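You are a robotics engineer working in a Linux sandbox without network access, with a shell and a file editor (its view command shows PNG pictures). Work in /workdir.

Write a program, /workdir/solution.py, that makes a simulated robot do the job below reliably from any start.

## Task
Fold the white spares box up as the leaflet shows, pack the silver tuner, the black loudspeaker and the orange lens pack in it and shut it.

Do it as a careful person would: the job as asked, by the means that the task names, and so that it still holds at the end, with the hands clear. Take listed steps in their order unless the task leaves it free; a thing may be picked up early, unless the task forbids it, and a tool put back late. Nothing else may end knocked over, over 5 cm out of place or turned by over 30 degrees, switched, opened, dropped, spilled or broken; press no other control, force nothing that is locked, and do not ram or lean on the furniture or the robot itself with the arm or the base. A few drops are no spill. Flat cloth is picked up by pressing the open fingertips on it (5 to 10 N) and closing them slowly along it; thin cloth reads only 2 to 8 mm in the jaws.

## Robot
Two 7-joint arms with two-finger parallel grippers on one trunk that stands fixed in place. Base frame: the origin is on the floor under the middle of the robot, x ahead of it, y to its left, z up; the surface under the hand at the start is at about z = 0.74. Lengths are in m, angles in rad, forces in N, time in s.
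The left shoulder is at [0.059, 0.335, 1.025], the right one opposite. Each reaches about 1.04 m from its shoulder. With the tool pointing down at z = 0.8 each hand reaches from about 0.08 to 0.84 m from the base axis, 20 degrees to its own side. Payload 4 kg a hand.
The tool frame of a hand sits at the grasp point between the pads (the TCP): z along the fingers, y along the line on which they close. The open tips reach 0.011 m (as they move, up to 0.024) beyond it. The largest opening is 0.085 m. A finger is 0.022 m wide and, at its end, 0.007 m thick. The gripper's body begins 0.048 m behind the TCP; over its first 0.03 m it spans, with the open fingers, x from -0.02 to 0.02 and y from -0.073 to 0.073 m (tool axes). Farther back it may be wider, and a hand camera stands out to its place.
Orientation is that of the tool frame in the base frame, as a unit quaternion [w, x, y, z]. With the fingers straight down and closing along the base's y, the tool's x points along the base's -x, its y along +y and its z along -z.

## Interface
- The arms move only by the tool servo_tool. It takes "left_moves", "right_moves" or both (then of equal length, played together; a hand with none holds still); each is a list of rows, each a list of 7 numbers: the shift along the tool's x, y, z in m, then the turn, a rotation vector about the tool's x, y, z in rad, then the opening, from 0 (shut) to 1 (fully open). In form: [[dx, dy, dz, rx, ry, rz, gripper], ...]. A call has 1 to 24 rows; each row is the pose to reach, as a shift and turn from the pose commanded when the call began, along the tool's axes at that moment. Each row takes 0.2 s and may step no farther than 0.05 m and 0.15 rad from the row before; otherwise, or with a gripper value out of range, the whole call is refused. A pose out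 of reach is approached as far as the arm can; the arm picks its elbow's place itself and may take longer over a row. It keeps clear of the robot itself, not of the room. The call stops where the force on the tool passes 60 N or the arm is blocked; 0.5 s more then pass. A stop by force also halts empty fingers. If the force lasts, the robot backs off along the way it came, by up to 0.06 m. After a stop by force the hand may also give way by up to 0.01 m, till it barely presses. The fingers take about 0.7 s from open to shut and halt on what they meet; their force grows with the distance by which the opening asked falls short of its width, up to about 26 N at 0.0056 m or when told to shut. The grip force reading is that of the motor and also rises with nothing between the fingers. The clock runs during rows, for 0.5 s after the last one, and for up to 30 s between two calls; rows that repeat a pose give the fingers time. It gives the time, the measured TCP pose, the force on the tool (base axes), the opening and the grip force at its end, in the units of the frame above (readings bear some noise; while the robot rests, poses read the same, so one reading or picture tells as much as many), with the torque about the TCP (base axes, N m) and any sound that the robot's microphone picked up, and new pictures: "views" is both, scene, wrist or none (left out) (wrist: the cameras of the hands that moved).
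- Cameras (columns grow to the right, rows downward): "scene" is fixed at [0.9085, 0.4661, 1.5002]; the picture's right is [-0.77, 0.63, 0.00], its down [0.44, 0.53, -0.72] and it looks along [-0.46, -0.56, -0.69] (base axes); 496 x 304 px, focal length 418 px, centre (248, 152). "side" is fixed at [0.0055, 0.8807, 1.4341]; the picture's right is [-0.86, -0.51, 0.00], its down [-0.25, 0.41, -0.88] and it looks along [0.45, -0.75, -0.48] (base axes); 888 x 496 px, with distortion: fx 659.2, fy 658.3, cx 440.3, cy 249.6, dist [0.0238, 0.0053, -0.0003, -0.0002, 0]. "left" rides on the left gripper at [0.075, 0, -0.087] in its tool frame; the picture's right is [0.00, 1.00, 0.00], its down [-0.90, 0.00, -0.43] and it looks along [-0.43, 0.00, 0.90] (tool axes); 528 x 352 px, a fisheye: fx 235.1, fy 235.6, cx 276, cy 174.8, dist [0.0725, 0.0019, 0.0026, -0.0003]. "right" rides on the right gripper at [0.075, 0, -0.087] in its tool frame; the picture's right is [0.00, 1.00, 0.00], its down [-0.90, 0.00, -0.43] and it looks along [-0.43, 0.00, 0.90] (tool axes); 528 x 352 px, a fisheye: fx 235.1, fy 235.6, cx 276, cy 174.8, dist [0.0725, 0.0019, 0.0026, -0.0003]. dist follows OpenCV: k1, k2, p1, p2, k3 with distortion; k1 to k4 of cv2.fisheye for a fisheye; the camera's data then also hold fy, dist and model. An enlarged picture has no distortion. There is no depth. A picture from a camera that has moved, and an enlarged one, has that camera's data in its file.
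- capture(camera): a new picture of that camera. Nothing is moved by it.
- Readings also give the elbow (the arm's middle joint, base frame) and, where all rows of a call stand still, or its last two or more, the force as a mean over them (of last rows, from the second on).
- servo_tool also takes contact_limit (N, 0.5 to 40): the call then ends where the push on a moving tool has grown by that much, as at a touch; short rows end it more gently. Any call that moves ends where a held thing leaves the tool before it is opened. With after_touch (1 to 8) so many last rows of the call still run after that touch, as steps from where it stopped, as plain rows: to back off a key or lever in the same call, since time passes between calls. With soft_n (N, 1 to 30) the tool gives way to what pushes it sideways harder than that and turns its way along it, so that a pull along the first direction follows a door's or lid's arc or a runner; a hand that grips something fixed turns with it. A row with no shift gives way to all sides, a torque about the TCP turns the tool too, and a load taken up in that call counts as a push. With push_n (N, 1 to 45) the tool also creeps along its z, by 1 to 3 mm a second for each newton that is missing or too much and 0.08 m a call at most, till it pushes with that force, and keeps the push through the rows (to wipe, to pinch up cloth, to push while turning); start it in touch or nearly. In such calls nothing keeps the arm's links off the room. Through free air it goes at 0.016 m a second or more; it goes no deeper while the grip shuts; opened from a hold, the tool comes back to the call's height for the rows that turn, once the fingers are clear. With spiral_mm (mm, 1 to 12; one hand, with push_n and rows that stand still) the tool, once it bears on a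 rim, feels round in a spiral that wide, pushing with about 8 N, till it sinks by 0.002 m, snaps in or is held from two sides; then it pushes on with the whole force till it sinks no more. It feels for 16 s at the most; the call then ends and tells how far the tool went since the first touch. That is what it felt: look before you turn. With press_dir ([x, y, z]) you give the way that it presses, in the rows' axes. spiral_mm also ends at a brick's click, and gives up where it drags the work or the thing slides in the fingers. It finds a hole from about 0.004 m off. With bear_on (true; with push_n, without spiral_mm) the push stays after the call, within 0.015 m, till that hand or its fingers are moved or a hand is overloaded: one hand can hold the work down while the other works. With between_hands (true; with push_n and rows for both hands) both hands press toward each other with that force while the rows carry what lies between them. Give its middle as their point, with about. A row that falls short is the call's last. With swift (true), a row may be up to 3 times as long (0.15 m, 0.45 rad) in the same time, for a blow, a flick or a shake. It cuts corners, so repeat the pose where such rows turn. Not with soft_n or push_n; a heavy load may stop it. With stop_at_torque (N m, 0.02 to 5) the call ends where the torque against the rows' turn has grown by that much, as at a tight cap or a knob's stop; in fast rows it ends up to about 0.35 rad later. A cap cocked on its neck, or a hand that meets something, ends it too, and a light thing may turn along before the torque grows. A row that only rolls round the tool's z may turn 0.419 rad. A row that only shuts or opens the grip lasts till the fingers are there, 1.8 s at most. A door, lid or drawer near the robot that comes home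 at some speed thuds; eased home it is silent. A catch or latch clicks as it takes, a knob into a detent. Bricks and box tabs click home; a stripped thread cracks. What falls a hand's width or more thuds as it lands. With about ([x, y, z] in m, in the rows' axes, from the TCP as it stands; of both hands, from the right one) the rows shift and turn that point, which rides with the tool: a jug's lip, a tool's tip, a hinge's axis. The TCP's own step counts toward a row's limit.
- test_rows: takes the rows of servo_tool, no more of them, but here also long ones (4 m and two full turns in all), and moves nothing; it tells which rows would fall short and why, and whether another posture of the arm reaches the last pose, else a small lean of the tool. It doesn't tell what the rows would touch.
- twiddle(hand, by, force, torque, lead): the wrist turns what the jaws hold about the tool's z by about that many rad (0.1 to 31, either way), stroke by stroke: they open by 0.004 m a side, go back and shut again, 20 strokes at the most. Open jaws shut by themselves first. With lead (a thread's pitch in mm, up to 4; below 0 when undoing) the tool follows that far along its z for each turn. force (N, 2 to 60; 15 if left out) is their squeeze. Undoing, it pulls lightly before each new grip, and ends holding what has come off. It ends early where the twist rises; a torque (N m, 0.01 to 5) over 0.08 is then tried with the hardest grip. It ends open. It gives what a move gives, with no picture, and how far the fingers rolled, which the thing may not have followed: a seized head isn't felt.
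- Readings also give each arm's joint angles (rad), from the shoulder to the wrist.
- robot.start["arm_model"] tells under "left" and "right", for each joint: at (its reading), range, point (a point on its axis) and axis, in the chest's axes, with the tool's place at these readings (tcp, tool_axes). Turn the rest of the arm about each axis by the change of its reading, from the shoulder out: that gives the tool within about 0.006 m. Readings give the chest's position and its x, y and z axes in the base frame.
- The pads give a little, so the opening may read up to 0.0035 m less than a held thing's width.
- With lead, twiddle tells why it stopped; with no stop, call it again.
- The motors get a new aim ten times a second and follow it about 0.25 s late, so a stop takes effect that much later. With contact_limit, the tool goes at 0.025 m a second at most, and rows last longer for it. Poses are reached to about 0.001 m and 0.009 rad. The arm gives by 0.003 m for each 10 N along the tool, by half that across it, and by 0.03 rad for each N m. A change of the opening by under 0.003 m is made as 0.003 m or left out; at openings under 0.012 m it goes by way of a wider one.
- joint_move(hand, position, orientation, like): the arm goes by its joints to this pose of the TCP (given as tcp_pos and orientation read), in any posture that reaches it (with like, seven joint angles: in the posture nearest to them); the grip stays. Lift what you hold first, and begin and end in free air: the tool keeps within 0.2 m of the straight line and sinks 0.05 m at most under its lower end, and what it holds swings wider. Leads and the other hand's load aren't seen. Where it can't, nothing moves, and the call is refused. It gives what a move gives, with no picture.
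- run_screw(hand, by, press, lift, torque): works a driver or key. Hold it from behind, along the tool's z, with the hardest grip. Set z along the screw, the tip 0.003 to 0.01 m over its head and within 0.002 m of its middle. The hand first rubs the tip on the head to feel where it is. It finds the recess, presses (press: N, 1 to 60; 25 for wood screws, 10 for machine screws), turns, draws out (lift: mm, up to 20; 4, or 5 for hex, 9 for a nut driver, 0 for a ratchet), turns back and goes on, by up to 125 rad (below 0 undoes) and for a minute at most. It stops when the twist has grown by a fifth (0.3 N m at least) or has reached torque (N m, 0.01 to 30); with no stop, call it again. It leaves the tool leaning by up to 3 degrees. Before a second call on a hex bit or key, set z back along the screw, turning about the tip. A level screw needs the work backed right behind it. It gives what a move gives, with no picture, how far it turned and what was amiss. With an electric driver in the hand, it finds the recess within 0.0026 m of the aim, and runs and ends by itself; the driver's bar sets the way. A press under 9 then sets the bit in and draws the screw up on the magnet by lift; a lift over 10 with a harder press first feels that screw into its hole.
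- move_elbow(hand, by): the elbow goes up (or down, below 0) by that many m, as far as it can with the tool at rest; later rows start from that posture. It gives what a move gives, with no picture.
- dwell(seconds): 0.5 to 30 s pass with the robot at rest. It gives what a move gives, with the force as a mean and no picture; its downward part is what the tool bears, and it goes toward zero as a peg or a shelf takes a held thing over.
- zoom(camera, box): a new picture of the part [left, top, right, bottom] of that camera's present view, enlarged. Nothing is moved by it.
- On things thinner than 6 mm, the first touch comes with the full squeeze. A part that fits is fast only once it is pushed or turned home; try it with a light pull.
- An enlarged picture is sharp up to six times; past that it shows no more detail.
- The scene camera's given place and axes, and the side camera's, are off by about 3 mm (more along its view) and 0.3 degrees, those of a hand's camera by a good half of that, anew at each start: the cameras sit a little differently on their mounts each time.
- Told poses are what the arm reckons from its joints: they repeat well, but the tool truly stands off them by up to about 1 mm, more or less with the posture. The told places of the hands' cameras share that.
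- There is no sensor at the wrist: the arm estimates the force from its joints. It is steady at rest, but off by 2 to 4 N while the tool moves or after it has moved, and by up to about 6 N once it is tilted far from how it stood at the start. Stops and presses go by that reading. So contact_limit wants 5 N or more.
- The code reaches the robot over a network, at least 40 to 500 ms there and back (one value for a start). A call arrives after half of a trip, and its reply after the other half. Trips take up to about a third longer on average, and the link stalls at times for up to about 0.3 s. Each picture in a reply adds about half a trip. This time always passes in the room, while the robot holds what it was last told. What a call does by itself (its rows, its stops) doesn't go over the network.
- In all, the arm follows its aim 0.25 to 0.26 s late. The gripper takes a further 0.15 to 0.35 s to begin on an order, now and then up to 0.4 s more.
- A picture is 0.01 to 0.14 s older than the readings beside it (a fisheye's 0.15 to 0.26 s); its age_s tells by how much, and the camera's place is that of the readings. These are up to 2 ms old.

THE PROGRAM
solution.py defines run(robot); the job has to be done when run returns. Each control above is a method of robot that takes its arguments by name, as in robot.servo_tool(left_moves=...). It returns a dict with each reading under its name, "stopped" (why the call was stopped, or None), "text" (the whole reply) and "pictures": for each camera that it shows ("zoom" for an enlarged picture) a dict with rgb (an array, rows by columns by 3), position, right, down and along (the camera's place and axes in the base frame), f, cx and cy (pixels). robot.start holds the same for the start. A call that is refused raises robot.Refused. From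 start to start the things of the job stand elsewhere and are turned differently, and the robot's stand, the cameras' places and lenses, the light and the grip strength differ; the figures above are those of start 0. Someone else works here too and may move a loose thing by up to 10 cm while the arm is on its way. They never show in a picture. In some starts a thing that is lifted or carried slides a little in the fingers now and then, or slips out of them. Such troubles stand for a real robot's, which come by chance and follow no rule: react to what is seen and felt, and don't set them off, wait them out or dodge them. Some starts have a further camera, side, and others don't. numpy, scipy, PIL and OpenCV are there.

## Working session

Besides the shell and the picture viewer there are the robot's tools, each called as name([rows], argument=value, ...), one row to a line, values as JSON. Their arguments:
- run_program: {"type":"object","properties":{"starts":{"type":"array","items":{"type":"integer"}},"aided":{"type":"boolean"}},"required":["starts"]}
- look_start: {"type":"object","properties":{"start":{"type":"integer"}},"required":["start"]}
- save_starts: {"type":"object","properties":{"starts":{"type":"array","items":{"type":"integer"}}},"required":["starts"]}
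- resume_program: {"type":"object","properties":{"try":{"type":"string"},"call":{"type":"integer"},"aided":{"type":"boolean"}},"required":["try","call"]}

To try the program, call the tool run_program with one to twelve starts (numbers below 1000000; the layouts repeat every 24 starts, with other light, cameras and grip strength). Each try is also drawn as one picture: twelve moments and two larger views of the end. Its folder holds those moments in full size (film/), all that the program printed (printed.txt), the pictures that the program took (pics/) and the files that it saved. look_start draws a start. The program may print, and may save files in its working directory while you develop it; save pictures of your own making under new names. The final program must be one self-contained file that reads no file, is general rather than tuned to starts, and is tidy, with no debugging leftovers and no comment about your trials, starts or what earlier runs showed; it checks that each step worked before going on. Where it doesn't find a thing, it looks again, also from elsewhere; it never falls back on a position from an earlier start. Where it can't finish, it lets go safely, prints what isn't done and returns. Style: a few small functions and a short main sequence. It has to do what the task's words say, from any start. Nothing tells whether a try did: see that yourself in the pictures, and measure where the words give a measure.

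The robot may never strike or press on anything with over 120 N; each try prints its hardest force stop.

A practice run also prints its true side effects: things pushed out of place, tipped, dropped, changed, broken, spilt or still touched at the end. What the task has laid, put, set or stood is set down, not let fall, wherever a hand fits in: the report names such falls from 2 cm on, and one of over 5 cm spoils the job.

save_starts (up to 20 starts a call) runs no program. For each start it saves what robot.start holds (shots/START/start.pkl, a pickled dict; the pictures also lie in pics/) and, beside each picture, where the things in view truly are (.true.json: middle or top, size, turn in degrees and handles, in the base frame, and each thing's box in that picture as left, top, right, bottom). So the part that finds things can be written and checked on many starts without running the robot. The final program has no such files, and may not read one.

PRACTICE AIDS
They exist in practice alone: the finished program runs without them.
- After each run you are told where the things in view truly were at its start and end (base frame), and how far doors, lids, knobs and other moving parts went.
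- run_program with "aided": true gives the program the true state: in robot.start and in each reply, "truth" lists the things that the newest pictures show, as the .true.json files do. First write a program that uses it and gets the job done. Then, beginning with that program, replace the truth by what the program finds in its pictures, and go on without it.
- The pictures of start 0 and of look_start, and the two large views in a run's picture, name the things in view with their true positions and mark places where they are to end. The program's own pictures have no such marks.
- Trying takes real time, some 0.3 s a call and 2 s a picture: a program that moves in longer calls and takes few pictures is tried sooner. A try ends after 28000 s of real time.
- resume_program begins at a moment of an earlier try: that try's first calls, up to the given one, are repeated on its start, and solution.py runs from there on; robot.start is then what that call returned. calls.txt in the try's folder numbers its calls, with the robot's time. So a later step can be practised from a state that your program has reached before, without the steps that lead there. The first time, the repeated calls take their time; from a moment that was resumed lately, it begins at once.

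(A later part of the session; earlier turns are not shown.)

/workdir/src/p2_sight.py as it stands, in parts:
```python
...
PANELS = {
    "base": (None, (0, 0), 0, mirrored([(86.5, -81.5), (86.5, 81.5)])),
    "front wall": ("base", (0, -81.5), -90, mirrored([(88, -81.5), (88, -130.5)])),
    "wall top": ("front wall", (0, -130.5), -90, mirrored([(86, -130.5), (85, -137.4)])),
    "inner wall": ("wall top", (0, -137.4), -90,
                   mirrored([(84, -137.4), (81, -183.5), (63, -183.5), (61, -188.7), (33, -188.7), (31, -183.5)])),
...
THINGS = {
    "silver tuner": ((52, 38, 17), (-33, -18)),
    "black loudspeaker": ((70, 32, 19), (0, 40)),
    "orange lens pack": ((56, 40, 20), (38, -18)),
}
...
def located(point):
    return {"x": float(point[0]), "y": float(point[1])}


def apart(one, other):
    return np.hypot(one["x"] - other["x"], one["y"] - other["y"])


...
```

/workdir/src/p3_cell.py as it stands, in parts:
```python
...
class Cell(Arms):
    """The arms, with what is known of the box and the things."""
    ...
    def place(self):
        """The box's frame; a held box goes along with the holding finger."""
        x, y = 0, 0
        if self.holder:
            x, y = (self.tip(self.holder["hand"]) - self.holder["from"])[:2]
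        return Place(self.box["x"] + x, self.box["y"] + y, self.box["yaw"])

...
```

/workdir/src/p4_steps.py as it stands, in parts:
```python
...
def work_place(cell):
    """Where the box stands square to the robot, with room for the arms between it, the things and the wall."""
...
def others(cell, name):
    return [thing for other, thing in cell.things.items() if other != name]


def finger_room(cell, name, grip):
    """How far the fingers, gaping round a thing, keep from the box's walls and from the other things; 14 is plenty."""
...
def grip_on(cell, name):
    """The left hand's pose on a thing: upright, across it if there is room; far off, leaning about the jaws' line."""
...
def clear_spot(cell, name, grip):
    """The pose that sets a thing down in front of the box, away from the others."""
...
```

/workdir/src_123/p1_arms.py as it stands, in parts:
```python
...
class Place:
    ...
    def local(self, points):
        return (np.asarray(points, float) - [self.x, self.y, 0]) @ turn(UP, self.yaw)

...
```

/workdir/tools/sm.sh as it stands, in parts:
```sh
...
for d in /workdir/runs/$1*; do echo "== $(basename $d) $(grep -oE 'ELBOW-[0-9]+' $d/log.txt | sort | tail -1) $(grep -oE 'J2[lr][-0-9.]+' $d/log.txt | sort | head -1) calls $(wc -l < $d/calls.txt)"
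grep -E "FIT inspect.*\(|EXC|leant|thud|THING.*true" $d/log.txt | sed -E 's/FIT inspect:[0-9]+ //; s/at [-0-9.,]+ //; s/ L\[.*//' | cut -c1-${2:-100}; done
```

run_program(starts=[72,73,74,75,76,77,78,92], aided=true)

```text
start 72: the program ran to its end; ended at 691 s after 328 calls; force stops 0; side effects: none; picture: runs/130_start72/film.png
truly, at the start (base frame, m): white spares box middle [0.559, -0.215, 0.741], turned -179.0 degrees; silver tuner middle [0.513, 0.183, 0.748], turned 106.0 degrees; white spares box inside top [0.559, -0.217, 0.743], turned -179.0 degrees; black loudspeaker middle [0.691, 0.078, 0.749], turned -34.0 degrees; orange lens pack middle [0.531, 0.071, 0.75], turned 28.0 degrees; white spares box right side middle [0.448, -0.217, 0.741], turned to 0.0 degrees (shut 90.0, open 0.0); white spares box right back ear middle [0.45, -0.323, 0.741], turned to 0.0 degrees (shut 90.0, open 0.0); white spares box back wall middle [0.561, -0.321, 0.741], turned to -0.0 degrees (shut 90.0, open 0.0); white spares box right front ear middle [0.446, -0.11, 0.741], turned to -0.0 degrees (shut 90.0, open 0.0); white spares box front wall middle [0.557, -0.109, 0.741], turned to -0.0 degrees (shut 90.0, open 0.0); white spares box inner wall middle [0.556, -0.054, 0.741], turned to 0.0 degrees (shut 90.0, open 0.0); white spares box wall top middle [0.556, -0.081, 0.741], turned to -0.0 degrees (shut 90.0, open 0.0); white spares box left side middle [0.67, -0.213, 0.741], turned to 0.0 degrees (shut 90.0, open 0.0); white spares box right lid wing middle [0.462, -0.428, 0.741], turned to 0.0 degrees (shut 90.0, open 0.0); white spares box lid middle [0.563, -0.422, 0.741], turned to 0.0 degrees (shut 90.0, open 0.0); white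 spares box left back ear middle [0.672, -0.319, 0.741], turned to 0.0 degrees (shut 90.0, open 0.0)
truly, at the end (base frame, m): white spares box middle [0.556, -0.057, 0.741], turned 180.0 degrees; silver tuner middle [0.586, -0.037, 0.751], turned -180.0 degrees; white spares box inside top [0.556, -0.058, 0.743], turned 180.0 degrees; black loudspeaker middle [0.555, -0.097, 0.752], turned 0.0 degrees; orange lens pack middle [0.517, -0.04, 0.753], turned -1.0 degrees; white spares box right back ear middle [0.496, -0.135, 0.766], turned to 89.4 degrees (shut 90.0, open 0.0); black panel frame middle [0.516, 0.365, 0.744], turned -90.0 degrees; white spares box wall top middle [0.556, 0.022, 0.79], turned to 92.8 degrees (shut 90.0, open 0.0); white spares box back wall middle [0.556, -0.139, 0.766], turned to 87.6 degrees (shut 90.0, open 0.0); white spares box front wall middle [0.556, 0.025, 0.766], turned to 89.4 degrees (shut 90.0, open 0.0); white spares box inner wall middle [0.556, 0.018, 0.766], turned to 86.4 degrees (shut 90.0, open 0.0); small diffuser middle [0.696, 0.355, 0.761], turned -90.0 degrees; white spares box right front ear middle [0.498, 0.022, 0.766], turned to 89.6 degrees (shut 90.0, open 0.0); white spares box left front ear middle [0.613, 0.022, 0.766], turned to 89.6 degrees (shut 90.0, open 0.0); white spares box lid flap middle [0.556, 0.013, 0.765], turned to 85.3 degrees (shut 90.0, open 0.0); white spares box right lid wing middle [0.477, -0.061, 0.769], turned to 99.3 degrees (shut 90.0, open 0.0)
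truly, parts that move: white spares box right side turns from 90 (shut) to 0 (open) degrees: 0 at the start, 0 to 160.5 on the way, 89.7 at the end; white spares box right back ear turns from 90 (shut) to 0 (open) degrees: 0 at the start, -76.8 to 168.6 on the way, 89.4 at the end; white spares box back wall turns from 90 (shut) to 0 (open) degrees: -0 at the start, -1.9 to 90.5 on the way, 87.6 at the end; white spares box right front ear turns from 90 (shut) to 0 (open) degrees: -0 at the start, -76.9 to 165.3 on the way, 89.6 at the end; white spares box front wall turns from 90 (shut) to 0 (open) degrees: -0 at the start, -0 to 90.6 on the way, 89.4 at the end; white spares box inner wall turns from 90 (shut) to 0 (open) degrees: 0 at the start, 0 to 109.8 on the way, 86.4 at the end; white spares box wall top turns from 90 (shut) to 0 (open) degrees: -0 at the start, -0 to 97.2 on the way, 92.8 at the end; white spares box left side turns from 90 (shut) to 0 (open) degrees: 0 at the start, 0 to 161.3 on the way, 89.7 at the end
carry: the silver tuner is no longer where it was
carry: stopped in row 16 (left hand): the held thing left the tool; the commanded pose is now the measured one
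The box is folded, packed and shut.

start 73: the program ran to its end; ended at 645 s after 298 calls; force stops 0; side effects: none; picture: runs/130_start73/film.png
truly, at the start (base frame, m): white spares box middle [0.618, -0.093, 0.741], turned 133.0 degrees; silver tuner middle [0.617, 0.163, 0.748], turned 37.0 degrees; white spares box inside top [0.617, -0.094, 0.743], turned 133.0 degrees; black loudspeaker middle [0.713, 0.167, 0.749], turned 62.0 degrees; orange lens pack middle [0.5, 0.091, 0.75], turned -46.0 degrees; white spares box back wall middle [0.54, -0.165, 0.741], turned to -0.0 degrees (shut 90.0, open 0.0); white spares box lid middle [0.466, -0.234, 0.741], turned to 0.0 degrees (shut 90.0, open 0.0); white spares box right back ear middle [0.465, -0.083, 0.741], turned to 0.0 degrees (shut 90.0, open 0.0); white spares box right lid wing middle [0.395, -0.162, 0.741], turned to 0.0 degrees (shut 90.0, open 0.0); white spares box left back ear middle [0.616, -0.246, 0.741], turned to 0.0 degrees (shut 90.0, open 0.0); white spares box left lid wing middle [0.533, -0.31, 0.741], turned to 0.0 degrees (shut 90.0, open 0.0); white spares box right side middle [0.543, -0.011, 0.741], turned to 0.0 degrees (shut 90.0, open 0.0); white spares box lid flap middle [0.396, -0.299, 0.741], turned to 0.0 degrees (shut 90.0, open 0.0); white spares box left side middle [0.694, -0.175, 0.741], turned to -0.0 degrees (shut 90.0, open 0.0); black panel frame middle [0.516, 0.415, 0.744], turned -90.0 degrees; white spares box front wall middle [0.696, -0.021, 0.741], turned to -0.0 degrees (shut 90.0, open 0.0)
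truly, at the end (base frame, m): white spares box middle [0.558, -0.005, 0.741], turned 180.0 degrees; silver tuner middle [0.598, 0.012, 0.751], turned 0.0 degrees; white spares box inside top [0.558, -0.006, 0.743], turned 180.0 degrees; black loudspeaker middle [0.558, -0.046, 0.752], turned 0.0 degrees; orange lens pack middle [0.522, 0.013, 0.753], turned 0.0 degrees; white spares box right back ear middle [0.499, -0.083, 0.766], turned to 89.5 degrees (shut 90.0, open 0.0); black panel frame middle [0.516, 0.415, 0.744], turned -90.0 degrees; white spares box wall top middle [0.558, 0.074, 0.79], turned to 93.3 degrees (shut 90.0, open 0.0); white spares box front wall middle [0.558, 0.077, 0.766], turned to 89.4 degrees (shut 90.0, open 0.0); white spares box back wall middle [0.558, -0.087, 0.766], turned to 87.6 degrees (shut 90.0, open 0.0); small diffuser middle [0.696, 0.405, 0.761], turned -90.0 degrees; white spares box inner wall middle [0.558, 0.07, 0.766], turned to 85.9 degrees (shut 90.0, open 0.0); white spares box left front ear middle [0.616, 0.074, 0.766], turned to 89.6 degrees (shut 90.0, open 0.0); white spares box right front ear middle [0.501, 0.074, 0.766], turned to 89.6 degrees (shut 90.0, open 0.0); white spares box lid flap middle [0.558, 0.066, 0.765], turned to 85.3 degrees (shut 90.0, open 0.0); white spares box right lid wing middle [0.479, -0.009, 0.769], turned to 98.5 degrees (shut 90.0, open 0.0)
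truly, parts that move: white spares box back wall turns from 90 (shut) to 0 (open) degrees: -0 at the start, -2.1 to 90.5 on the way, 87.6 at the end; white spares box lid turns from 90 (shut) to 0 (open) degrees: 0 at the start, -0.9 to 94.4 on the way, 94.4 at the end; white spares box right back ear turns from 90 (shut) to 0 (open) degrees: 0 at the start, -77.7 to 167.1 on the way, 89.5 at the end; white spares box right lid wing turns from 90 (shut) to 0 (open) degrees: 0 at the start, 0 to 168.2 on the way, 98.5 at the end; white spares box left back ear turns from 90 (shut) to 0 (open) degrees: 0 at the start, -78.6 to 170.3 on the way, 89.4 at the end; white spares box left lid wing turns from 90 (shut) to 0 (open) degrees: 0 at the start, 0 to 169.5 on the way, 98.8 at the end; white spares box right side turns from 90 (shut) to 0 (open) degrees: 0 at the start, 0 to 160.7 on the way, 90.3 at the end; white spares box lid flap turns from 90 (shut) to 0 (open) degrees: 0 at the start, 0 to 110.5 on the way, 85.3 at the end
The box is folded, packed and shut.

start 74: the program ran to its end; ended at 618 s after 303 calls; force stops 0; side effects: none; picture: runs/130_start74/film.png
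truly, at the start (base frame, m): white spares box middle [0.505, -0.282, 0.741], turned -172.0 degrees; silver tuner middle [0.436, -0.004, 0.748], turned 55.0 degrees; white spares box inside top [0.505, -0.283, 0.743], turned -172.0 degrees; black loudspeaker middle [0.524, 0.116, 0.749], turned -159.0 degrees; orange lens pack middle [0.617, -0.034, 0.75], turned 162.0 degrees; white spares box back wall middle [0.52, -0.387, 0.741], turned to -0.0 degrees (shut 90.0, open 0.0); white spares box left back ear middle [0.63, -0.371, 0.741], turned to 0.0 degrees (shut 90.0, open 0.0); white spares box left side middle [0.615, -0.266, 0.741], turned to 0.0 degrees (shut 90.0, open 0.0); white spares box right back ear middle [0.41, -0.402, 0.741], turned to 0.0 degrees (shut 90.0, open 0.0); white spares box lid middle [0.534, -0.487, 0.741], turned to 0.0 degrees (shut 90.0, open 0.0); white spares box right side middle [0.395, -0.297, 0.741], turned to 0.0 degrees (shut 90.0, open 0.0); white spares box left lid wing middle [0.634, -0.476, 0.741], turned to 0.0 degrees (shut 90.0, open 0.0); white spares box front wall middle [0.49, -0.176, 0.741], turned to -0.0 degrees (shut 90.0, open 0.0); white spares box right lid wing middle [0.434, -0.504, 0.741], turned to 0.0 degrees (shut 90.0, open 0.0); white spares box left front ear middle [0.6, -0.16, 0.741], turned to -0.0 degrees (shut 90.0, open 0.0); white spares box wall top middle [0.487, -0.149, 0.741], turned to -0.0 degrees (shut 90.0, open 0.0)
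truly, at the end (base frame, m): white spares box middle [0.503, -0.073, 0.741], turned 180.0 degrees; silver tuner middle [0.544, -0.054, 0.751], turned 0.0 degrees; white spares box inside top [0.503, -0.075, 0.743], turned 180.0 degrees; black loudspeaker middle [0.501, -0.112, 0.752], turned -180.0 degrees; orange lens pack middle [0.467, -0.054, 0.753], turned 180.0 degrees; black panel frame middle [0.466, 0.315, 0.744], turned -90.0 degrees; white spares box right back ear middle [0.444, -0.152, 0.766], turned to 89.4 degrees (shut 90.0, open 0.0); white spares box back wall middle [0.503, -0.156, 0.766], turned to 87.6 degrees (shut 90.0, open 0.0); white spares box wall top middle [0.503, 0.005, 0.79], turned to 92.9 degrees (shut 90.0, open 0.0); small diffuser middle [0.646, 0.305, 0.761], turned -90.0 degrees; white spares box front wall middle [0.503, 0.009, 0.766], turned to 89.4 degrees (shut 90.0, open 0.0); white spares box left back ear middle [0.562, -0.152, 0.766], turned to 89.4 degrees (shut 90.0, open 0.0); white spares box inner wall middle [0.503, 0.001, 0.766], turned to 86.2 degrees (shut 90.0, open 0.0); white spares box lid middle [0.503, -0.08, 0.789], turned to 93.8 degrees (shut 90.0, open 0.0); white spares box left front ear middle [0.561, 0.005, 0.766], turned to 89.6 degrees (shut 90.0, open 0.0); white spares box lid flap middle [0.503, -0.003, 0.767], turned to 85.9 degrees (shut 90.0, open 0.0)
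truly, parts that move: white spares box back wall turns from 90 (shut) to 0 (open) degrees: -0 at the start, -2 to 90.5 on the way, 87.6 at the end; white spares box left back ear turns from 90 (shut) to 0 (open) degrees: 0 at the start, -78.8 to 167.8 on the way, 89.4 at the end; white spares box left side turns from 90 (shut) to 0 (open) degrees: 0 at the start, 0 to 161.4 on the way, 89.7 at the end; white spares box right back ear turns from 90 (shut) to 0 (open) degrees: 0 at the start, -78 to 167.9 on the way, 89.4 at the end; white spares box lid turns from 90 (shut) to 0 (open) degrees: 0 at the start, -1.1 to 93.8 on the way, 93.8 at the end; white spares box right side turns from 90 (shut) to 0 (open) degrees: 0 at the start, 0 to 160.8 on the way, 89.7 at the end; white spares box left lid wing turns from 90 (shut) to 0 (open) degrees: 0 at the start, 0 to 170.3 on the way, 100.1 at the end; white spares box front wall turns from 90 (shut) to 0 (open) degrees: -0 at the start, -0.1 to 90.6 on the way, 89.4 at the end
The box is folded, packed and shut.

start 75: the program ran to its end; ended at 667 s after 296 calls; force stops 0; side effects: none; picture: runs/130_start75/film.png
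truly, at the start (base frame, m): white spares box middle [0.562, -0.215, 0.741], turned 176.0 degrees; silver tuner middle [0.443, 0.09, 0.748], turned 173.0 degrees; white spares box inside top [0.562, -0.217, 0.743], turned 176.0 degrees; black loudspeaker middle [0.725, 0.011, 0.749], turned 148.0 degrees; orange lens pack middle [0.525, 0.049, 0.75], turned -2.0 degrees; white spares box back wall middle [0.555, -0.321, 0.741], turned to -0.0 degrees (shut 90.0, open 0.0); white spares box right back ear middle [0.444, -0.313, 0.741], turned to 0.0 degrees (shut 90.0, open 0.0); black panel frame middle [0.466, 0.315, 0.744], turned -90.0 degrees; white spares box right side middle [0.452, -0.207, 0.741], turned to 0.0 degrees (shut 90.0, open 0.0); small diffuser middle [0.646, 0.305, 0.761], turned -90.0 degrees; plate rest middle [0.646, 0.305, 0.75], turned -90.0 degrees; white spares box lid middle [0.548, -0.422, 0.741], turned to 0.0 degrees (shut 90.0, open 0.0); white spares box right lid wing middle [0.447, -0.418, 0.741], turned to 0.0 degrees (shut 90.0, open 0.0); white spares box left back ear middle [0.666, -0.329, 0.741], turned to 0.0 degrees (shut 90.0, open 0.0); white spares box left side middle [0.673, -0.223, 0.741], turned to 0.0 degrees (shut 90.0, open 0.0); white spares box front wall middle [0.57, -0.109, 0.741], turned to -0.0 degrees (shut 90.0, open 0.0)
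truly, at the end (base frame, m): white spares box middle [0.504, -0.077, 0.741], turned 180.0 degrees; silver tuner middle [0.536, -0.058, 0.751], turned 180.0 degrees; white spares box inside top [0.504, -0.078, 0.743], turned 180.0 degrees; black loudspeaker middle [0.502, -0.117, 0.752], turned 180.0 degrees; orange lens pack middle [0.466, -0.057, 0.753], turned -1.0 degrees; black panel frame middle [0.466, 0.315, 0.744], turned -90.0 degrees; white spares box right back ear middle [0.445, -0.155, 0.766], turned to 89.5 degrees (shut 90.0, open 0.0); white spares box back wall middle [0.504, -0.159, 0.766], turned to 87.6 degrees (shut 90.0, open 0.0); white spares box wall top middle [0.504, 0.002, 0.79], turned to 93.4 degrees (shut 90.0, open 0.0); small diffuser middle [0.646, 0.305, 0.761], turned -90.0 degrees; white spares box front wall middle [0.504, 0.005, 0.766], turned to 89.4 degrees (shut 90.0, open 0.0); white spares box left back ear middle [0.563, -0.155, 0.766], turned to 89.5 degrees (shut 90.0, open 0.0); plate rest middle [0.646, 0.305, 0.75], turned -90.0 degrees; white spares box lid middle [0.504, -0.084, 0.788], turned to 94.1 degrees (shut 90.0, open 0.0); white spares box inner wall middle [0.504, -0.002, 0.766], turned to 85.8 degrees (shut 90.0, open 0.0); white spares box right front ear middle [0.448, 0.002, 0.766], turned to 89.6 degrees (shut 90.0, open 0.0)
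truly, parts that move: white spares box back wall turns from 90 (shut) to 0 (open) degrees: -0 at the start, -2.3 to 90.5 on the way, 87.6 at the end; white spares box right back ear turns from 90 (shut) to 0 (open) degrees: 0 at the start, -78.1 to 169 on the way, 89.5 at the end; white spares box right side turns from 90 (shut) to 0 (open) degrees: 0 at the start, 0 to 160.9 on the way, 90.9 at the end; white spares box lid turns from 90 (shut) to 0 (open) degrees: 0 at the start, -1.1 to 94.1 on the way, 94.1 at the end; white spares box right lid wing turns from 90 (shut) to 0 (open) degrees: 0 at the start, 0 to 167.4 on the way, 98.5 at the end; white spares box left back ear turns from 90 (shut) to 0 (open) degrees: 0 at the start, -78.9 to 168 on the way, 89.5 at the end; white spares box left side turns from 90 (shut) to 0 (open) degrees: 0 at the start, 0 to 161.3 on the way, 90.4 at the end; white spares box front wall turns from 90 (shut) to 0 (open) degrees: -0 at the start, -0 to 90.6 on the way, 89.4 at the end
The box is folded, packed and shut.

start 76: the program ran to its end; ended at 534 s after 274 calls; force stops 0; side effects: none; picture: runs/130_start76/film.png
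truly, at the start (base frame, m): white spares box middle [0.526, -0.114, 0.741], turned 152.0 degrees; silver tuner middle [0.684, 0.224, 0.748], turned -95.0 degrees; white spares box inside top [0.525, -0.116, 0.743], turned 152.0 degrees; black loudspeaker middle [0.485, 0.15, 0.749], turned -88.0 degrees; orange lens pack middle [0.567, 0.155, 0.75], turned -45.0 degrees; black panel frame middle [0.466, 0.415, 0.744], turned -90.0 degrees; white spares box right back ear middle [0.378, -0.155, 0.741], turned to 0.0 degrees (shut 90.0, open 0.0); white spares box back wall middle [0.475, -0.208, 0.741], turned to -0.0 degrees (shut 90.0, open 0.0); small diffuser middle [0.646, 0.405, 0.761], turned -90.0 degrees; white spares box right front ear middle [0.479, 0.033, 0.741], turned to -0.0 degrees (shut 90.0, open 0.0); plate rest middle [0.646, 0.405, 0.75], turned -90.0 degrees; white spares box right lid wing middle [0.337, -0.252, 0.741], turned to 0.0 degrees (shut 90.0, open 0.0); white spares box right side middle [0.428, -0.062, 0.741], turned to 0.0 degrees (shut 90.0, open 0.0); white spares box lid middle [0.428, -0.297, 0.741], turned to 0.0 degrees (shut 90.0, open 0.0); white spares box inner wall middle [0.603, 0.028, 0.741], turned to 0.0 degrees (shut 90.0, open 0.0); white spares box left back ear middle [0.573, -0.26, 0.741], turned to 0.0 degrees (shut 90.0, open 0.0)
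truly, at the end (base frame, m): white spares box middle [0.504, -0.013, 0.741], turned -180.0 degrees; silver tuner middle [0.533, 0.004, 0.751], turned -179.0 degrees; white spares box inside top [0.504, -0.014, 0.743], turned -180.0 degrees; black loudspeaker middle [0.506, -0.052, 0.752], turned 0.0 degrees; orange lens pack middle [0.465, 0.005, 0.753], turned 0.0 degrees; white spares box right back ear middle [0.445, -0.091, 0.766], turned to 89.4 degrees (shut 90.0, open 0.0); white spares box back wall middle [0.504, -0.095, 0.766], turned to 87.7 degrees (shut 90.0, open 0.0); white spares box wall top middle [0.503, 0.066, 0.79], turned to 92.4 degrees (shut 90.0, open 0.0); black panel frame middle [0.466, 0.415, 0.744], turned -90.0 degrees; white spares box front wall middle [0.503, 0.069, 0.766], turned to 89.4 degrees (shut 90.0, open 0.0); white spares box left back ear middle [0.563, -0.091, 0.766], turned to 89.4 degrees (shut 90.0, open 0.0); white spares box inner wall middle [0.503, 0.062, 0.766], turned to 86.7 degrees (shut 90.0, open 0.0); white spares box lid middle [0.504, -0.02, 0.788], turned to 94.5 degrees (shut 90.0, open 0.0); white spares box left front ear middle [0.561, 0.066, 0.766], turned to 89.6 degrees (shut 90.0, open 0.0); white spares box right front ear middle [0.446, 0.065, 0.766], turned to 89.6 degrees (shut 90.0, open 0.0); white spares box lid flap middle [0.503, 0.057, 0.765], turned to 85.2 degrees (shut 90.0, open 0.0)
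truly, parts that move: white spares box right back ear turns from 90 (shut) to 0 (open) degrees: 0 at the start, -78.1 to 169.2 on the way, 89.4 at the end; white spares box back wall turns from 90 (shut) to 0 (open) degrees: -0 at the start, -2.2 to 90.5 on the way, 87.7 at the end; white spares box right front ear turns from 90 (shut) to 0 (open) degrees: -0 at the start, -78.1 to 169.6 on the way, 89.6 at the end; white spares box right lid wing turns from 90 (shut) to 0 (open) degrees: 0 at the start, 0 to 167.9 on the way, 98 at the end; white spares box right side turns from 90 (shut) to 0 (open) degrees: 0 at the start, 0 to 160.9 on the way, 89.6 at the end; white spares box lid turns from 90 (shut) to 0 (open) degrees: 0 at the start, -1 to 94.5 on the way, 94.5 at the end; white spares box inner wall turns from 90 (shut) to 0 (open) degrees: 0 at the start, 0 to 107 on the way, 86.7 at the end; white spares box left back ear turns from 90 (shut) to 0 (open) degrees: 0 at the start, -78.9 to 166.9 on the way, 89.4 at the end
The box is folded, packed and shut.

start 77: the program ran to its end; ended at 718 s after 353 calls; force stops 0; side effects: none; picture: runs/130_start77/film.png
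truly, at the start (base frame, m): white spares box middle [0.543, -0.268, 0.741], turned 146.0 degrees; silver tuner middle [0.552, 0.082, 0.748], turned 99.0 degrees; white spares box inside top [0.542, -0.27, 0.743], turned 146.0 degrees; black loudspeaker middle [0.695, -0.048, 0.749], turned 148.0 degrees; orange lens pack middle [0.672, 0.052, 0.75], turned 174.0 degrees; white spares box back wall middle [0.484, -0.357, 0.741], turned to -0.0 degrees (shut 90.0, open 0.0); white spares box left back ear middle [0.577, -0.418, 0.741], turned to 0.0 degrees (shut 90.0, open 0.0); white spares box lid middle [0.428, -0.441, 0.741], turned to 0.0 degrees (shut 90.0, open 0.0); white spares box left side middle [0.635, -0.33, 0.741], turned to 0.0 degrees (shut 90.0, open 0.0); white spares box right back ear middle [0.392, -0.295, 0.741], turned to 0.0 degrees (shut 90.0, open 0.0); white spares box left lid wing middle [0.511, -0.499, 0.741], turned to 0.0 degrees (shut 90.0, open 0.0); white spares box right side middle [0.45, -0.207, 0.741], turned to 0.0 degrees (shut 90.0, open 0.0); white spares box right lid wing middle [0.342, -0.388, 0.741], turned to 0.0 degrees (shut 90.0, open 0.0); white spares box front wall middle [0.601, -0.18, 0.741], turned to -0.0 degrees (shut 90.0, open 0.0); white spares box lid flap middle [0.375, -0.521, 0.741], turned to 0.0 degrees (shut 90.0, open 0.0); white spares box left front ear middle [0.695, -0.24, 0.741], turned to -0.0 degrees (shut 90.0, open 0.0)
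truly, at the end (base frame, m): white spares box middle [0.502, -0.074, 0.741], turned -180.0 degrees; silver tuner middle [0.531, -0.058, 0.751], turned -180.0 degrees; white spares box inside top [0.502, -0.076, 0.743], turned -180.0 degrees; black loudspeaker middle [0.501, -0.116, 0.752], turned -180.0 degrees; orange lens pack middle [0.465, -0.058, 0.753], turned -180.0 degrees; black panel frame middle [0.466, 0.315, 0.744], turned -90.0 degrees; white spares box right back ear middle [0.443, -0.153, 0.766], turned to 89.4 degrees (shut 90.0, open 0.0); white spares box back wall middle [0.502, -0.156, 0.766], turned to 87.7 degrees (shut 90.0, open 0.0); white spares box wall top middle [0.502, 0.005, 0.791], turned to 86.7 degrees (shut 90.0, open 0.0); small diffuser middle [0.646, 0.305, 0.761], turned -90.0 degrees; white spares box front wall middle [0.502, 0.008, 0.766], turned to 89.4 degrees (shut 90.0, open 0.0); white spares box left back ear middle [0.561, -0.152, 0.766], turned to 89.4 degrees (shut 90.0, open 0.0); white spares box inner wall middle [0.502, 0.001, 0.767], turned to 92.5 degrees (shut 90.0, open 0.0); white spares box left front ear middle [0.559, 0.005, 0.766], turned to 89.6 degrees (shut 90.0, open 0.0); white spares box lid middle [0.502, -0.081, 0.789], turned to 93.7 degrees (shut 90.0, open 0.0); white spares box lid flap middle [0.502, -0.004, 0.767], turned to 86.1 degrees (shut 90.0, open 0.0)
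truly, parts that move: white spares box back wall turns from 90 (shut) to 0 (open) degrees: -0 at the start, -2.2 to 90.5 on the way, 87.7 at the end; white spares box left back ear turns from 90 (shut) to 0 (open) degrees: 0 at the start, -78.9 to 171.3 on the way, 89.4 at the end; white spares box lid turns from 90 (shut) to 0 (open) degrees: 0 at the start, -1 to 93.7 on the way, 93.7 at the end; white spares box left side turns from 90 (shut) to 0 (open) degrees: 0 at the start, 0 to 161.3 on the way, 89.2 at the end; white spares box right back ear turns from 90 (shut) to 0 (open) degrees: 0 at the start, -77.5 to 165.1 on the way, 89.4 at the end; white spares box left lid wing turns from 90 (shut) to 0 (open) degrees: 0 at the start, 0 to 169.3 on the way, 98.8 at the end; white spares box right side turns from 90 (shut) to 0 (open) degrees: 0 at the start, 0 to 160.7 on the way, 89.2 at the end; white spares box right lid wing turns from 90 (shut) to 0 (open) degrees: 0 at the start, 0 to 166.4 on the way, 97.3 at the end
carry: stopped in row 5 (left hand): the held thing left the tool; the commanded pose is now the measured one
carry: nothing is in the jaws
The box is folded, packed and shut.

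start 78: the program ran to its end; ended at 595 s after 290 calls; force stops 0; side effects: none; picture: runs/130_start78/film.png
truly, at the start (base frame, m): white spares box middle [0.527, -0.063, 0.741], turned 168.0 degrees; silver tuner middle [0.386, 0.232, 0.748], turned -5.0 degrees; white spares box inside top [0.526, -0.065, 0.743], turned 168.0 degrees; black loudspeaker middle [0.353, 0.073, 0.749], turned -36.0 degrees; orange lens pack middle [0.582, 0.191, 0.75], turned -94.0 degrees; black panel frame middle [0.416, 0.415, 0.744], turned -90.0 degrees; small diffuser middle [0.596, 0.405, 0.761], turned -90.0 degrees; white spares box right side middle [0.418, -0.04, 0.741], turned to 0.0 degrees (shut 90.0, open 0.0); white spares box right back ear middle [0.396, -0.144, 0.741], turned to 0.0 degrees (shut 90.0, open 0.0); white spares box back wall middle [0.505, -0.167, 0.741], turned to -0.0 degrees (shut 90.0, open 0.0); plate rest middle [0.596, 0.405, 0.75], turned -90.0 degrees; white spares box inner wall middle [0.56, 0.095, 0.741], turned to 0.0 degrees (shut 90.0, open 0.0); white spares box right lid wing middle [0.385, -0.249, 0.741], turned to 0.0 degrees (shut 90.0, open 0.0); white spares box right front ear middle [0.44, 0.065, 0.741], turned to -0.0 degrees (shut 90.0, open 0.0); white spares box lid middle [0.484, -0.266, 0.741], turned to 0.0 degrees (shut 90.0, open 0.0); white spares box front wall middle [0.548, 0.041, 0.741], turned to -0.0 degrees (shut 90.0, open 0.0)
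truly, at the end (base frame, m): white spares box middle [0.453, -0.01, 0.741], turned 180.0 degrees; silver tuner middle [0.5, 0.007, 0.751], turned 5.0 degrees; white spares box inside top [0.453, -0.011, 0.743], turned 180.0 degrees; black loudspeaker middle [0.458, -0.048, 0.752], turned 0.0 degrees; orange lens pack middle [0.418, 0.01, 0.753], turned 180.0 degrees; white spares box right back ear middle [0.394, -0.088, 0.766], turned to 89.4 degrees (shut 90.0, open 0.0); white spares box back wall middle [0.453, -0.092, 0.766], turned to 87.6 degrees (shut 90.0, open 0.0); white spares box wall top middle [0.454, 0.069, 0.79], turned to 93.2 degrees (shut 90.0, open 0.0); black panel frame middle [0.416, 0.415, 0.744], turned -90.0 degrees; white spares box front wall middle [0.454, 0.072, 0.766], turned to 89.4 degrees (shut 90.0, open 0.0); white spares box left back ear middle [0.512, -0.088, 0.766], turned to 89.4 degrees (shut 90.0, open 0.0); white spares box inner wall middle [0.454, 0.065, 0.766], turned to 86.0 degrees (shut 90.0, open 0.0); white spares box lid middle [0.453, -0.017, 0.787], turned to 94.7 degrees (shut 90.0, open 0.0); white spares box left front ear middle [0.511, 0.069, 0.766], turned to 89.6 degrees (shut 90.0, open 0.0); white spares box right front ear middle [0.396, 0.069, 0.766], turned to 89.6 degrees (shut 90.0, open 0.0); small diffuser middle [0.596, 0.405, 0.761], turned -90.0 degrees
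truly, parts that move: white spares box right side turns from 90 (shut) to 0 (open) degrees: 0 at the start, 0 to 160.9 on the way, 89.8 at the end; white spares box right back ear turns from 90 (shut) to 0 (open) degrees: 0 at the start, -78.2 to 169.7 on the way, 89.4 at the end; white spares box back wall turns from 90 (shut) to 0 (open) degrees: -0 at the start, -2.2 to 90.5 on the way, 87.6 at the end; white spares box inner wall turns from 90 (shut) to 0 (open) degrees: 0 at the start, 0 to 106.9 on the way, 86 at the end; white spares box right lid wing turns from 90 (shut) to 0 (open) degrees: 0 at the start, 0 to 168.2 on the way, 98.4 at the end; white spares box right front ear turns from 90 (shut) to 0 (open) degrees: -0 at the start, -78.3 to 168.6 on the way, 89.6 at the end; white spares box lid turns from 90 (shut) to 0 (open) degrees: 0 at the start, -1 to 94.7 on the way, 94.7 at the end; white spares box front wall turns from 90 (shut) to 0 (open) degrees: -0 at the start, -0.1 to 90.6 on the way, 89.4 at the end
The box is folded, packed and shut.

start 92: the program ran to its end; ended at 619 s after 299 calls; force stops 0; side effects: none; picture: runs/130_start92/film.png
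truly, at the start (base frame, m): white spares box middle [0.559, -0.072, 0.741], turned -149.0 degrees; silver tuner middle [0.473, 0.208, 0.748], turned -174.0 degrees; white spares box inside top [0.56, -0.073, 0.743], turned -149.0 degrees; black loudspeaker middle [0.587, 0.264, 0.749], turned -128.0 degrees; orange lens pack middle [0.696, 0.101, 0.75], turned 27.0 degrees; white spares box right side middle [0.464, -0.13, 0.741], turned to 0.0 degrees (shut 90.0, open 0.0); black panel frame middle [0.516, 0.465, 0.744], turned -90.0 degrees; white spares box back wall middle [0.615, -0.163, 0.741], turned to -0.0 degrees (shut 90.0, open 0.0); white spares box right back ear middle [0.52, -0.22, 0.741], turned to 0.0 degrees (shut 90.0, open 0.0); white spares box front wall middle [0.504, 0.019, 0.741], turned to -0.0 degrees (shut 90.0, open 0.0); white spares box right front ear middle [0.409, -0.038, 0.741], turned to -0.0 degrees (shut 90.0, open 0.0); white spares box left side middle [0.654, -0.014, 0.741], turned to 0.0 degrees (shut 90.0, open 0.0); white spares box wall top middle [0.489, 0.043, 0.741], turned to -0.0 degrees (shut 90.0, open 0.0); small diffuser middle [0.696, 0.455, 0.761], turned -90.0 degrees; white spares box left back ear middle [0.709, -0.104, 0.741], turned to 0.0 degrees (shut 90.0, open 0.0); white spares box lid middle [0.668, -0.249, 0.741], turned to 0.0 degrees (shut 90.0, open 0.0)
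truly, at the end (base frame, m): white spares box middle [0.558, 0.038, 0.741], turned -180.0 degrees; silver tuner middle [0.59, 0.054, 0.751], turned -180.0 degrees; white spares box inside top [0.558, 0.036, 0.743], turned -180.0 degrees; black loudspeaker middle [0.555, -0.003, 0.752], turned 180.0 degrees; orange lens pack middle [0.519, 0.055, 0.753], turned 1.0 degrees; white spares box right back ear middle [0.499, -0.041, 0.766], turned to 89.4 degrees (shut 90.0, open 0.0); white spares box wall top middle [0.558, 0.116, 0.79], turned to 92.7 degrees (shut 90.0, open 0.0); black panel frame middle [0.516, 0.465, 0.744], turned -90.0 degrees; white spares box front wall middle [0.558, 0.119, 0.766], turned to 89.4 degrees (shut 90.0, open 0.0); white spares box back wall middle [0.558, -0.045, 0.766], turned to 87.6 degrees (shut 90.0, open 0.0); white spares box inner wall middle [0.558, 0.112, 0.766], turned to 86.5 degrees (shut 90.0, open 0.0); white spares box left front ear middle [0.616, 0.116, 0.766], turned to 89.6 degrees (shut 90.0, open 0.0); white spares box right front ear middle [0.501, 0.116, 0.766], turned to 89.6 degrees (shut 90.0, open 0.0); small diffuser middle [0.696, 0.455, 0.761], turned -90.0 degrees; white spares box lid flap middle [0.558, 0.108, 0.765], turned to 85.3 degrees (shut 90.0, open 0.0); white spares box right lid wing middle [0.479, 0.033, 0.769], turned to 99.0 degrees (shut 90.0, open 0.0)
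truly, parts that move: white spares box right side turns from 90 (shut) to 0 (open) degrees: 0 at the start, 0 to 160.4 on the way, 89.6 at the end; white spares box back wall turns from 90 (shut) to 0 (open) degrees: -0 at the start, -2.1 to 90.5 on the way, 87.6 at the end; white spares box right back ear turns from 90 (shut) to 0 (open) degrees: 0 at the start, -76.7 to 167.2 on the way, 89.4 at the end; white spares box front wall turns from 90 (shut) to 0 (open) degrees: -0 at the start, -0.1 to 90.6 on the way, 89.4 at the end; white spares box right front ear turns from 90 (shut) to 0 (open) degrees: -0 at the start, -76.8 to 169.5 on the way, 89.6 at the end; white spares box left side turns from 90 (shut) to 0 (open) degrees: 0 at the start, 0 to 161.3 on the way, 89.6 at the end; white spares box wall top turns from 90 (shut) to 0 (open) degrees: -0 at the start, -0 to 97.3 on the way, 92.7 at the end; white spares box left back ear turns from 90 (shut) to 0 (open) degrees: 0 at the start, -78.8 to 169.2 on the way, 89.4 at the end
The box is folded, packed and shut.
```

```bash
cd /workdir; for d in runs/130*; do echo "== $(basename $d)"; grep -E "FIT inspect.*(NW|L [0-9])|EXC|leant|thud" $d/log.txt | sed -E 's/FIT inspect:[0-9]+ //; s/at [-0-9.,]+ //; s/ L\[.*//' | cut -c1-110; done
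```

```text
== 130_start72
[198] q0.73 err 1.2,1.4,0.4 NW 92(100) FW 99(100) F 44(51) BW 23(24) 
[257] 543s take_to:1038 EXC stopped in row 16 (left hand): the held thing left the tool;:
[328] q0.67 err 2.2,1.9,-0.5 BW 100(88) L 92 F 88(85) 
== 130_start73
[212] q0.68 err 1.8,2.0,0.0 NW 97(99) FW 98(99) F 42(49) BW 22(23) 
[298] q0.66 err 1.8,1.7,0.0 BW 86(88) L 92 F 88(85) 
== 130_start74
[194] q0.69 err -0.0,0.3,0.2 NW 98(99) FW 101(101) F 49(51) BW 23(23) 
[303] q0.71 err -0.8,0.8,0.0 BW 86(88) L 92(94) F 88(86) 
== 130_start75
[193] q0.70 err -0.7,0.9,-0.1 NW 98(99) FW 98(100) F 52(53) BW 23(24) 
[296] q0.65 err -0.5,0.4,0.2 BW 85(88) L 92(94) F 88 
== 130_start76
[196] q0.67 err 0.1,0.4,-0.1 NW 98(98) FW 100(100) F 52(51) BW 23(24) 
[274] q0.71 err -1.1,0.4,0.0 BW 88(88) L 92(94) F 88(85) 
== 130_start77
[200] q0.71 err 1.8,-1.0,0.1 NW 96(97) FW 96(99) F 48(51) BW 22(23) 
[248] 503s take_to:1038 EXC stopped in row 5 (left hand): the held thing left the tool; :
[353] q0.71 err 1.8,0.0,0.2 BW 85(88) L 92(94) F 88(86) 
== 130_start78
[203] q0.68 err 1.1,1.7,-0.2 NW 97(98) FW 98(99) F 52(52) BW 22(24) 
[290] q0.73 err 0.9,2.4,0.4 BW 86(88) L 90(95) F 88 
== 130_start92
[205] q0.66 err 2.3,-0.3,-0.1 NW 98(99) FW 100(100) F 49(52) BW 23(23) 
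[299] q0.67 err 1.0,0.8,0.0 BW 85(88) L 92 F 88(85) 
```

```bash
cd /workdir; cat tools/lay.py | head -30; python3 tools/lay.py | head -30 | cut -c1-200
```

```text
import json,glob,numpy as np
def lay(s):
    T={}
    for f in glob.glob(f'/workdir/shots/{s}/pics/*.true.json'):
        for t in json.load(open(f))['things']: T[t['name']]=t
    return T
if __name__=='__main__':
  for s in range(24):
    T=lay(s); b=T['white spares box']; e=T.get('black panel frame',{'centre':[np.nan]})['centre'][0]-0.113
    print(s,'edge %.2f box %.2f %.2f yaw %d'%(e,*b['centre'][:2],b['yaw']%360),' '.join('%s(%.2f,%.2f)'%(n.split()[1][:2],*T[n]['centre'][:2]) for n in ('silver tuner','black loudspeaker','orange lens pack') if n in T),'frame y %.2f'%T.get('black panel frame',{'centre':[0,np.nan]})['centre'][1])
0 edge 0.40 box 0.56 -0.21 yaw 181 tu(0.51,0.18) lo(0.69,0.08) le(0.53,0.07) frame y 0.36
1 edge 0.40 box 0.62 -0.09 yaw 133 tu(0.62,0.16) lo(0.71,0.17) le(0.50,0.09) frame y 0.41
2 edge nan box 0.51 -0.28 yaw 188 tu(0.44,-0.00) lo(0.52,0.12) le(0.62,-0.03) frame y nan
3 edge nan box 0.56 -0.21 yaw 176 tu(0.44,0.09) lo(0.72,0.01) le(0.53,0.05) frame y nan
4 edge 0.35 box 0.53 -0.11 yaw 152 tu(0.68,0.22) lo(0.48,0.15) le(0.57,0.15) frame y 0.41
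5 edge 0.35 box 0.54 -0.27 yaw 147 tu(0.55,0.08) lo(0.69,-0.05) le(0.67,0.05) frame y 0.32
6 edge 0.30 box 0.53 -0.06 yaw 168 tu(0.39,0.23) lo(0.35,0.07) le(0.58,0.19) frame y 0.41
7 edge nan box 0.50 -0.18 yaw 142 tu(0.47,0.06) lo(0.56,0.12) le(0.68,0.07) frame y nan
8 edge 0.35 box 0.50 -0.18 yaw 207 tu(0.50,0.12) lo(0.40,0.14) le(0.69,0.03) frame y 0.36
9 edge 0.40 box 0.58 -0.06 yaw 198 tu(0.57,0.24) lo(0.79,0.24) le(0.71,0.13) frame y 0.41
10 edge 0.40 box 0.63 -0.09 yaw 190 tu(0.49,0.16) lo(0.46,0.23) le(0.73,0.12) frame y 0.47
11 edge 0.40 box 0.60 -0.20 yaw 153 tu(0.46,0.09) lo(0.53,0.17) le(0.80,0.07) frame y 0.36
12 edge nan box 0.49 -0.12 yaw 174 tu(0.49,0.13) lo(0.39,0.19) le(0.58,0.20) frame y nan
13 edge 0.35 box 0.57 -0.14 yaw 162 tu(0.46,0.19) lo(0.59,0.14) le(0.70,0.18) frame y 0.41
14 edge 0.45 box 0.60 -0.16 yaw 182 tu(0.69,0.13) lo(0.60,0.23) le(0.85,0.10) frame y 0.41
15 edge 0.35 box 0.48 -0.18 yaw 181 tu(0.73,-0.02) lo(0.44,0.07) le(0.63,0.02) frame y 0.27
16 edge 0.45 box 0.59 -0.10 yaw 156 tu(0.73,0.11) lo(0.59,0.15) le(0.87,0.02) frame y 0.32
17 edge 0.45 box 0.60 -0.18 yaw 218 tu(0.77,-0.06) lo(0.66,0.11) le(0.86,0.11) frame y 0.36
18 edge 0.40 box 0.56 -0.05 yaw 168 tu(0.52,0.27) lo(0.68,0.18) le(0.46,0.18) frame y 0.47
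19 edge 0.50 box 0.64 -0.21 yaw 194 tu(0.73,0.06) lo(0.81,0.14) le(0.63,0.02) frame y 0.36
20 edge nan box 0.56 -0.07 yaw 211 tu(0.47,0.21) lo(0.59,0.26) le(0.70,0.10) frame y nan
21 edge nan box 0.55 -0.11 yaw 194 tu(0.45,0.19) lo(0.66,0.11) le(0.59,0.28) frame y nan
22 edge 0.45 box 0.64 -0.14 yaw 182 tu(0.53,0.23) lo(0.67,0.17) le(0.76,0.20) frame y 0.41
23 edge 0.45 box 0.68 -0.29 yaw 171 tu(0.56,0.00) lo(0.76,0.00) le(0.54,0.08) frame y 0.27
```

```bash
cd /workdir && cat > tools/t18.py <<'EOF'
import sys, numpy as np, types
sys.path.insert(0, "/workdir/tools"); from lay import lay
exec("".join(open(f"/workdir/src/{f}.py").read() for f in ("p1_arms", "p2_sight", "p3_cell", "p4_steps")))
EDGE = {2: 350, 3: 350, 7: 350, 12: 300, 20: 400, 21: 350}
for s in range(24):
    T = lay(s); c = Cell.__new__(Cell); c.holder = None; c.packed = set(); c.end = -700
    c.edge = EDGE.get(s) or T["black panel frame"]["centre"][0] * 1000 - 113
    c.things = {n: dict(x=T[n]["centre"][0] * 1000, y=T[n]["centre"][1] * 1000, yaw=T[n]["yaw"], z=0, size=THINGS[n][0]) for n in THINGS}
    c.box = {**dict.fromkeys(PANELS, 0.0), "front wall": 90}
    p = work_place(c); c.box.update(x=p.x, y=p.y, yaw=180); out = f"{s:2d} box {p.x:.0f},{p.y:.0f} "
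    for n in THINGS:
        g = grip_on(c, n); lean = np.hypot(*g[4:6]); out += f"| {n.split()[1][:2]} "
        if lean:
            spot = clear_spot(c, n, g)
            out += f"lean {lean:.0f} room {min([999] + [apart(t, located(spot)) for t in others(c, n)]):.0f} at {c.place.local(spot[:3])[:2].round()} "
        out += f"w{g[6]:.0f} f{finger_room(c, n, g):.0f} "
        del c.things[n]
    print(out)
EOF
python3 tools/t18.py
```

```text
 0 box 563,-97 | tu w38 f14 | lo w32 f14 | le w40 f14 
 1 box 563,-70 | tu w38 f14 | lo w32 f14 | le w40 f14 
 2 box 510,-178 | tu w38 f14 | lo w32 f14 | le w40 f14 
 3 box 510,-121 | tu w38 f14 | lo lean 5 room 115 at [-130. -165.] w32 f14 | le w40 f14 
 4 box 513,-20 | tu w38 f14 | lo w32 f14 | le w40 f14 
 5 box 513,-118 | tu w38 f14 | lo lean 5 room 159 at [   0. -165.] w32 f14 | le w40 f14 
 6 box 463,-69 | tu w38 f14 | lo w32 f14 | le w40 f14 
 7 box 510,-105 | tu w38 f14 | lo w32 f14 | le w40 f14 
 8 box 513,-52 | tu w38 f14 | lo w32 f14 | le w40 f14 
 9 box 563,-20 | tu w38 f14 | lo lean 5 room 148 at [   0. -165.] w32 f14 | le w40 f14 
10 box 563,-20 | tu w38 f14 | lo w32 f14 | le w40 f14 
11 box 563,-57 | tu w38 f14 | lo w32 f14 | le lean 12 room 999 at [   0. -165.] w40 f14 
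12 box 460,-42 | tu w38 f14 | lo w32 f14 | le w40 f14 
13 box 513,-20 | tu w38 f14 | lo w32 f14 | le w40 f14 
14 box 553,-20 | tu w38 f14 | lo w32 f14 | le lean 20 room 999 at [   0. -165.] w56 f14 
15 box 513,-114 | tu lean 9 room 72 at [   0. -165.] w52 f14 | lo w32 f14 | le w40 f14 
16 box 553,-20 | tu w38 f14 | lo w32 f14 | le lean 30 room 999 at [   0. -165.] w40 f14 
17 box 553,-32 | tu lean 20 room 105 at [   0. -165.] w52 f14 | lo w32 f14 | le lean 24 room 999 at [   0. -165.] w56 f14 
18 box 563,-20 | tu w38 f14 | lo w32 f14 | le w40 f14 
19 box 603,-144 | tu lean 5 room 102 at [-130. -165.] w38 f14 | lo lean 11 room 102 at [-130. -165.] w70 f14 | le w40 f14 
20 box 560,-25 | tu w38 f14 | lo w32 f14 | le w40 f14 
21 box 510,-20 | tu w38 f14 | lo w32 f14 | le w40 f14 
22 box 553,-20 | tu w38 f14 | lo w32 f14 | le w40 f14 
23 box 553,-166 | tu w38 f14 | lo lean 12 room 122 at [ -70. -165.] w70 f14 | le w40 f14 
```

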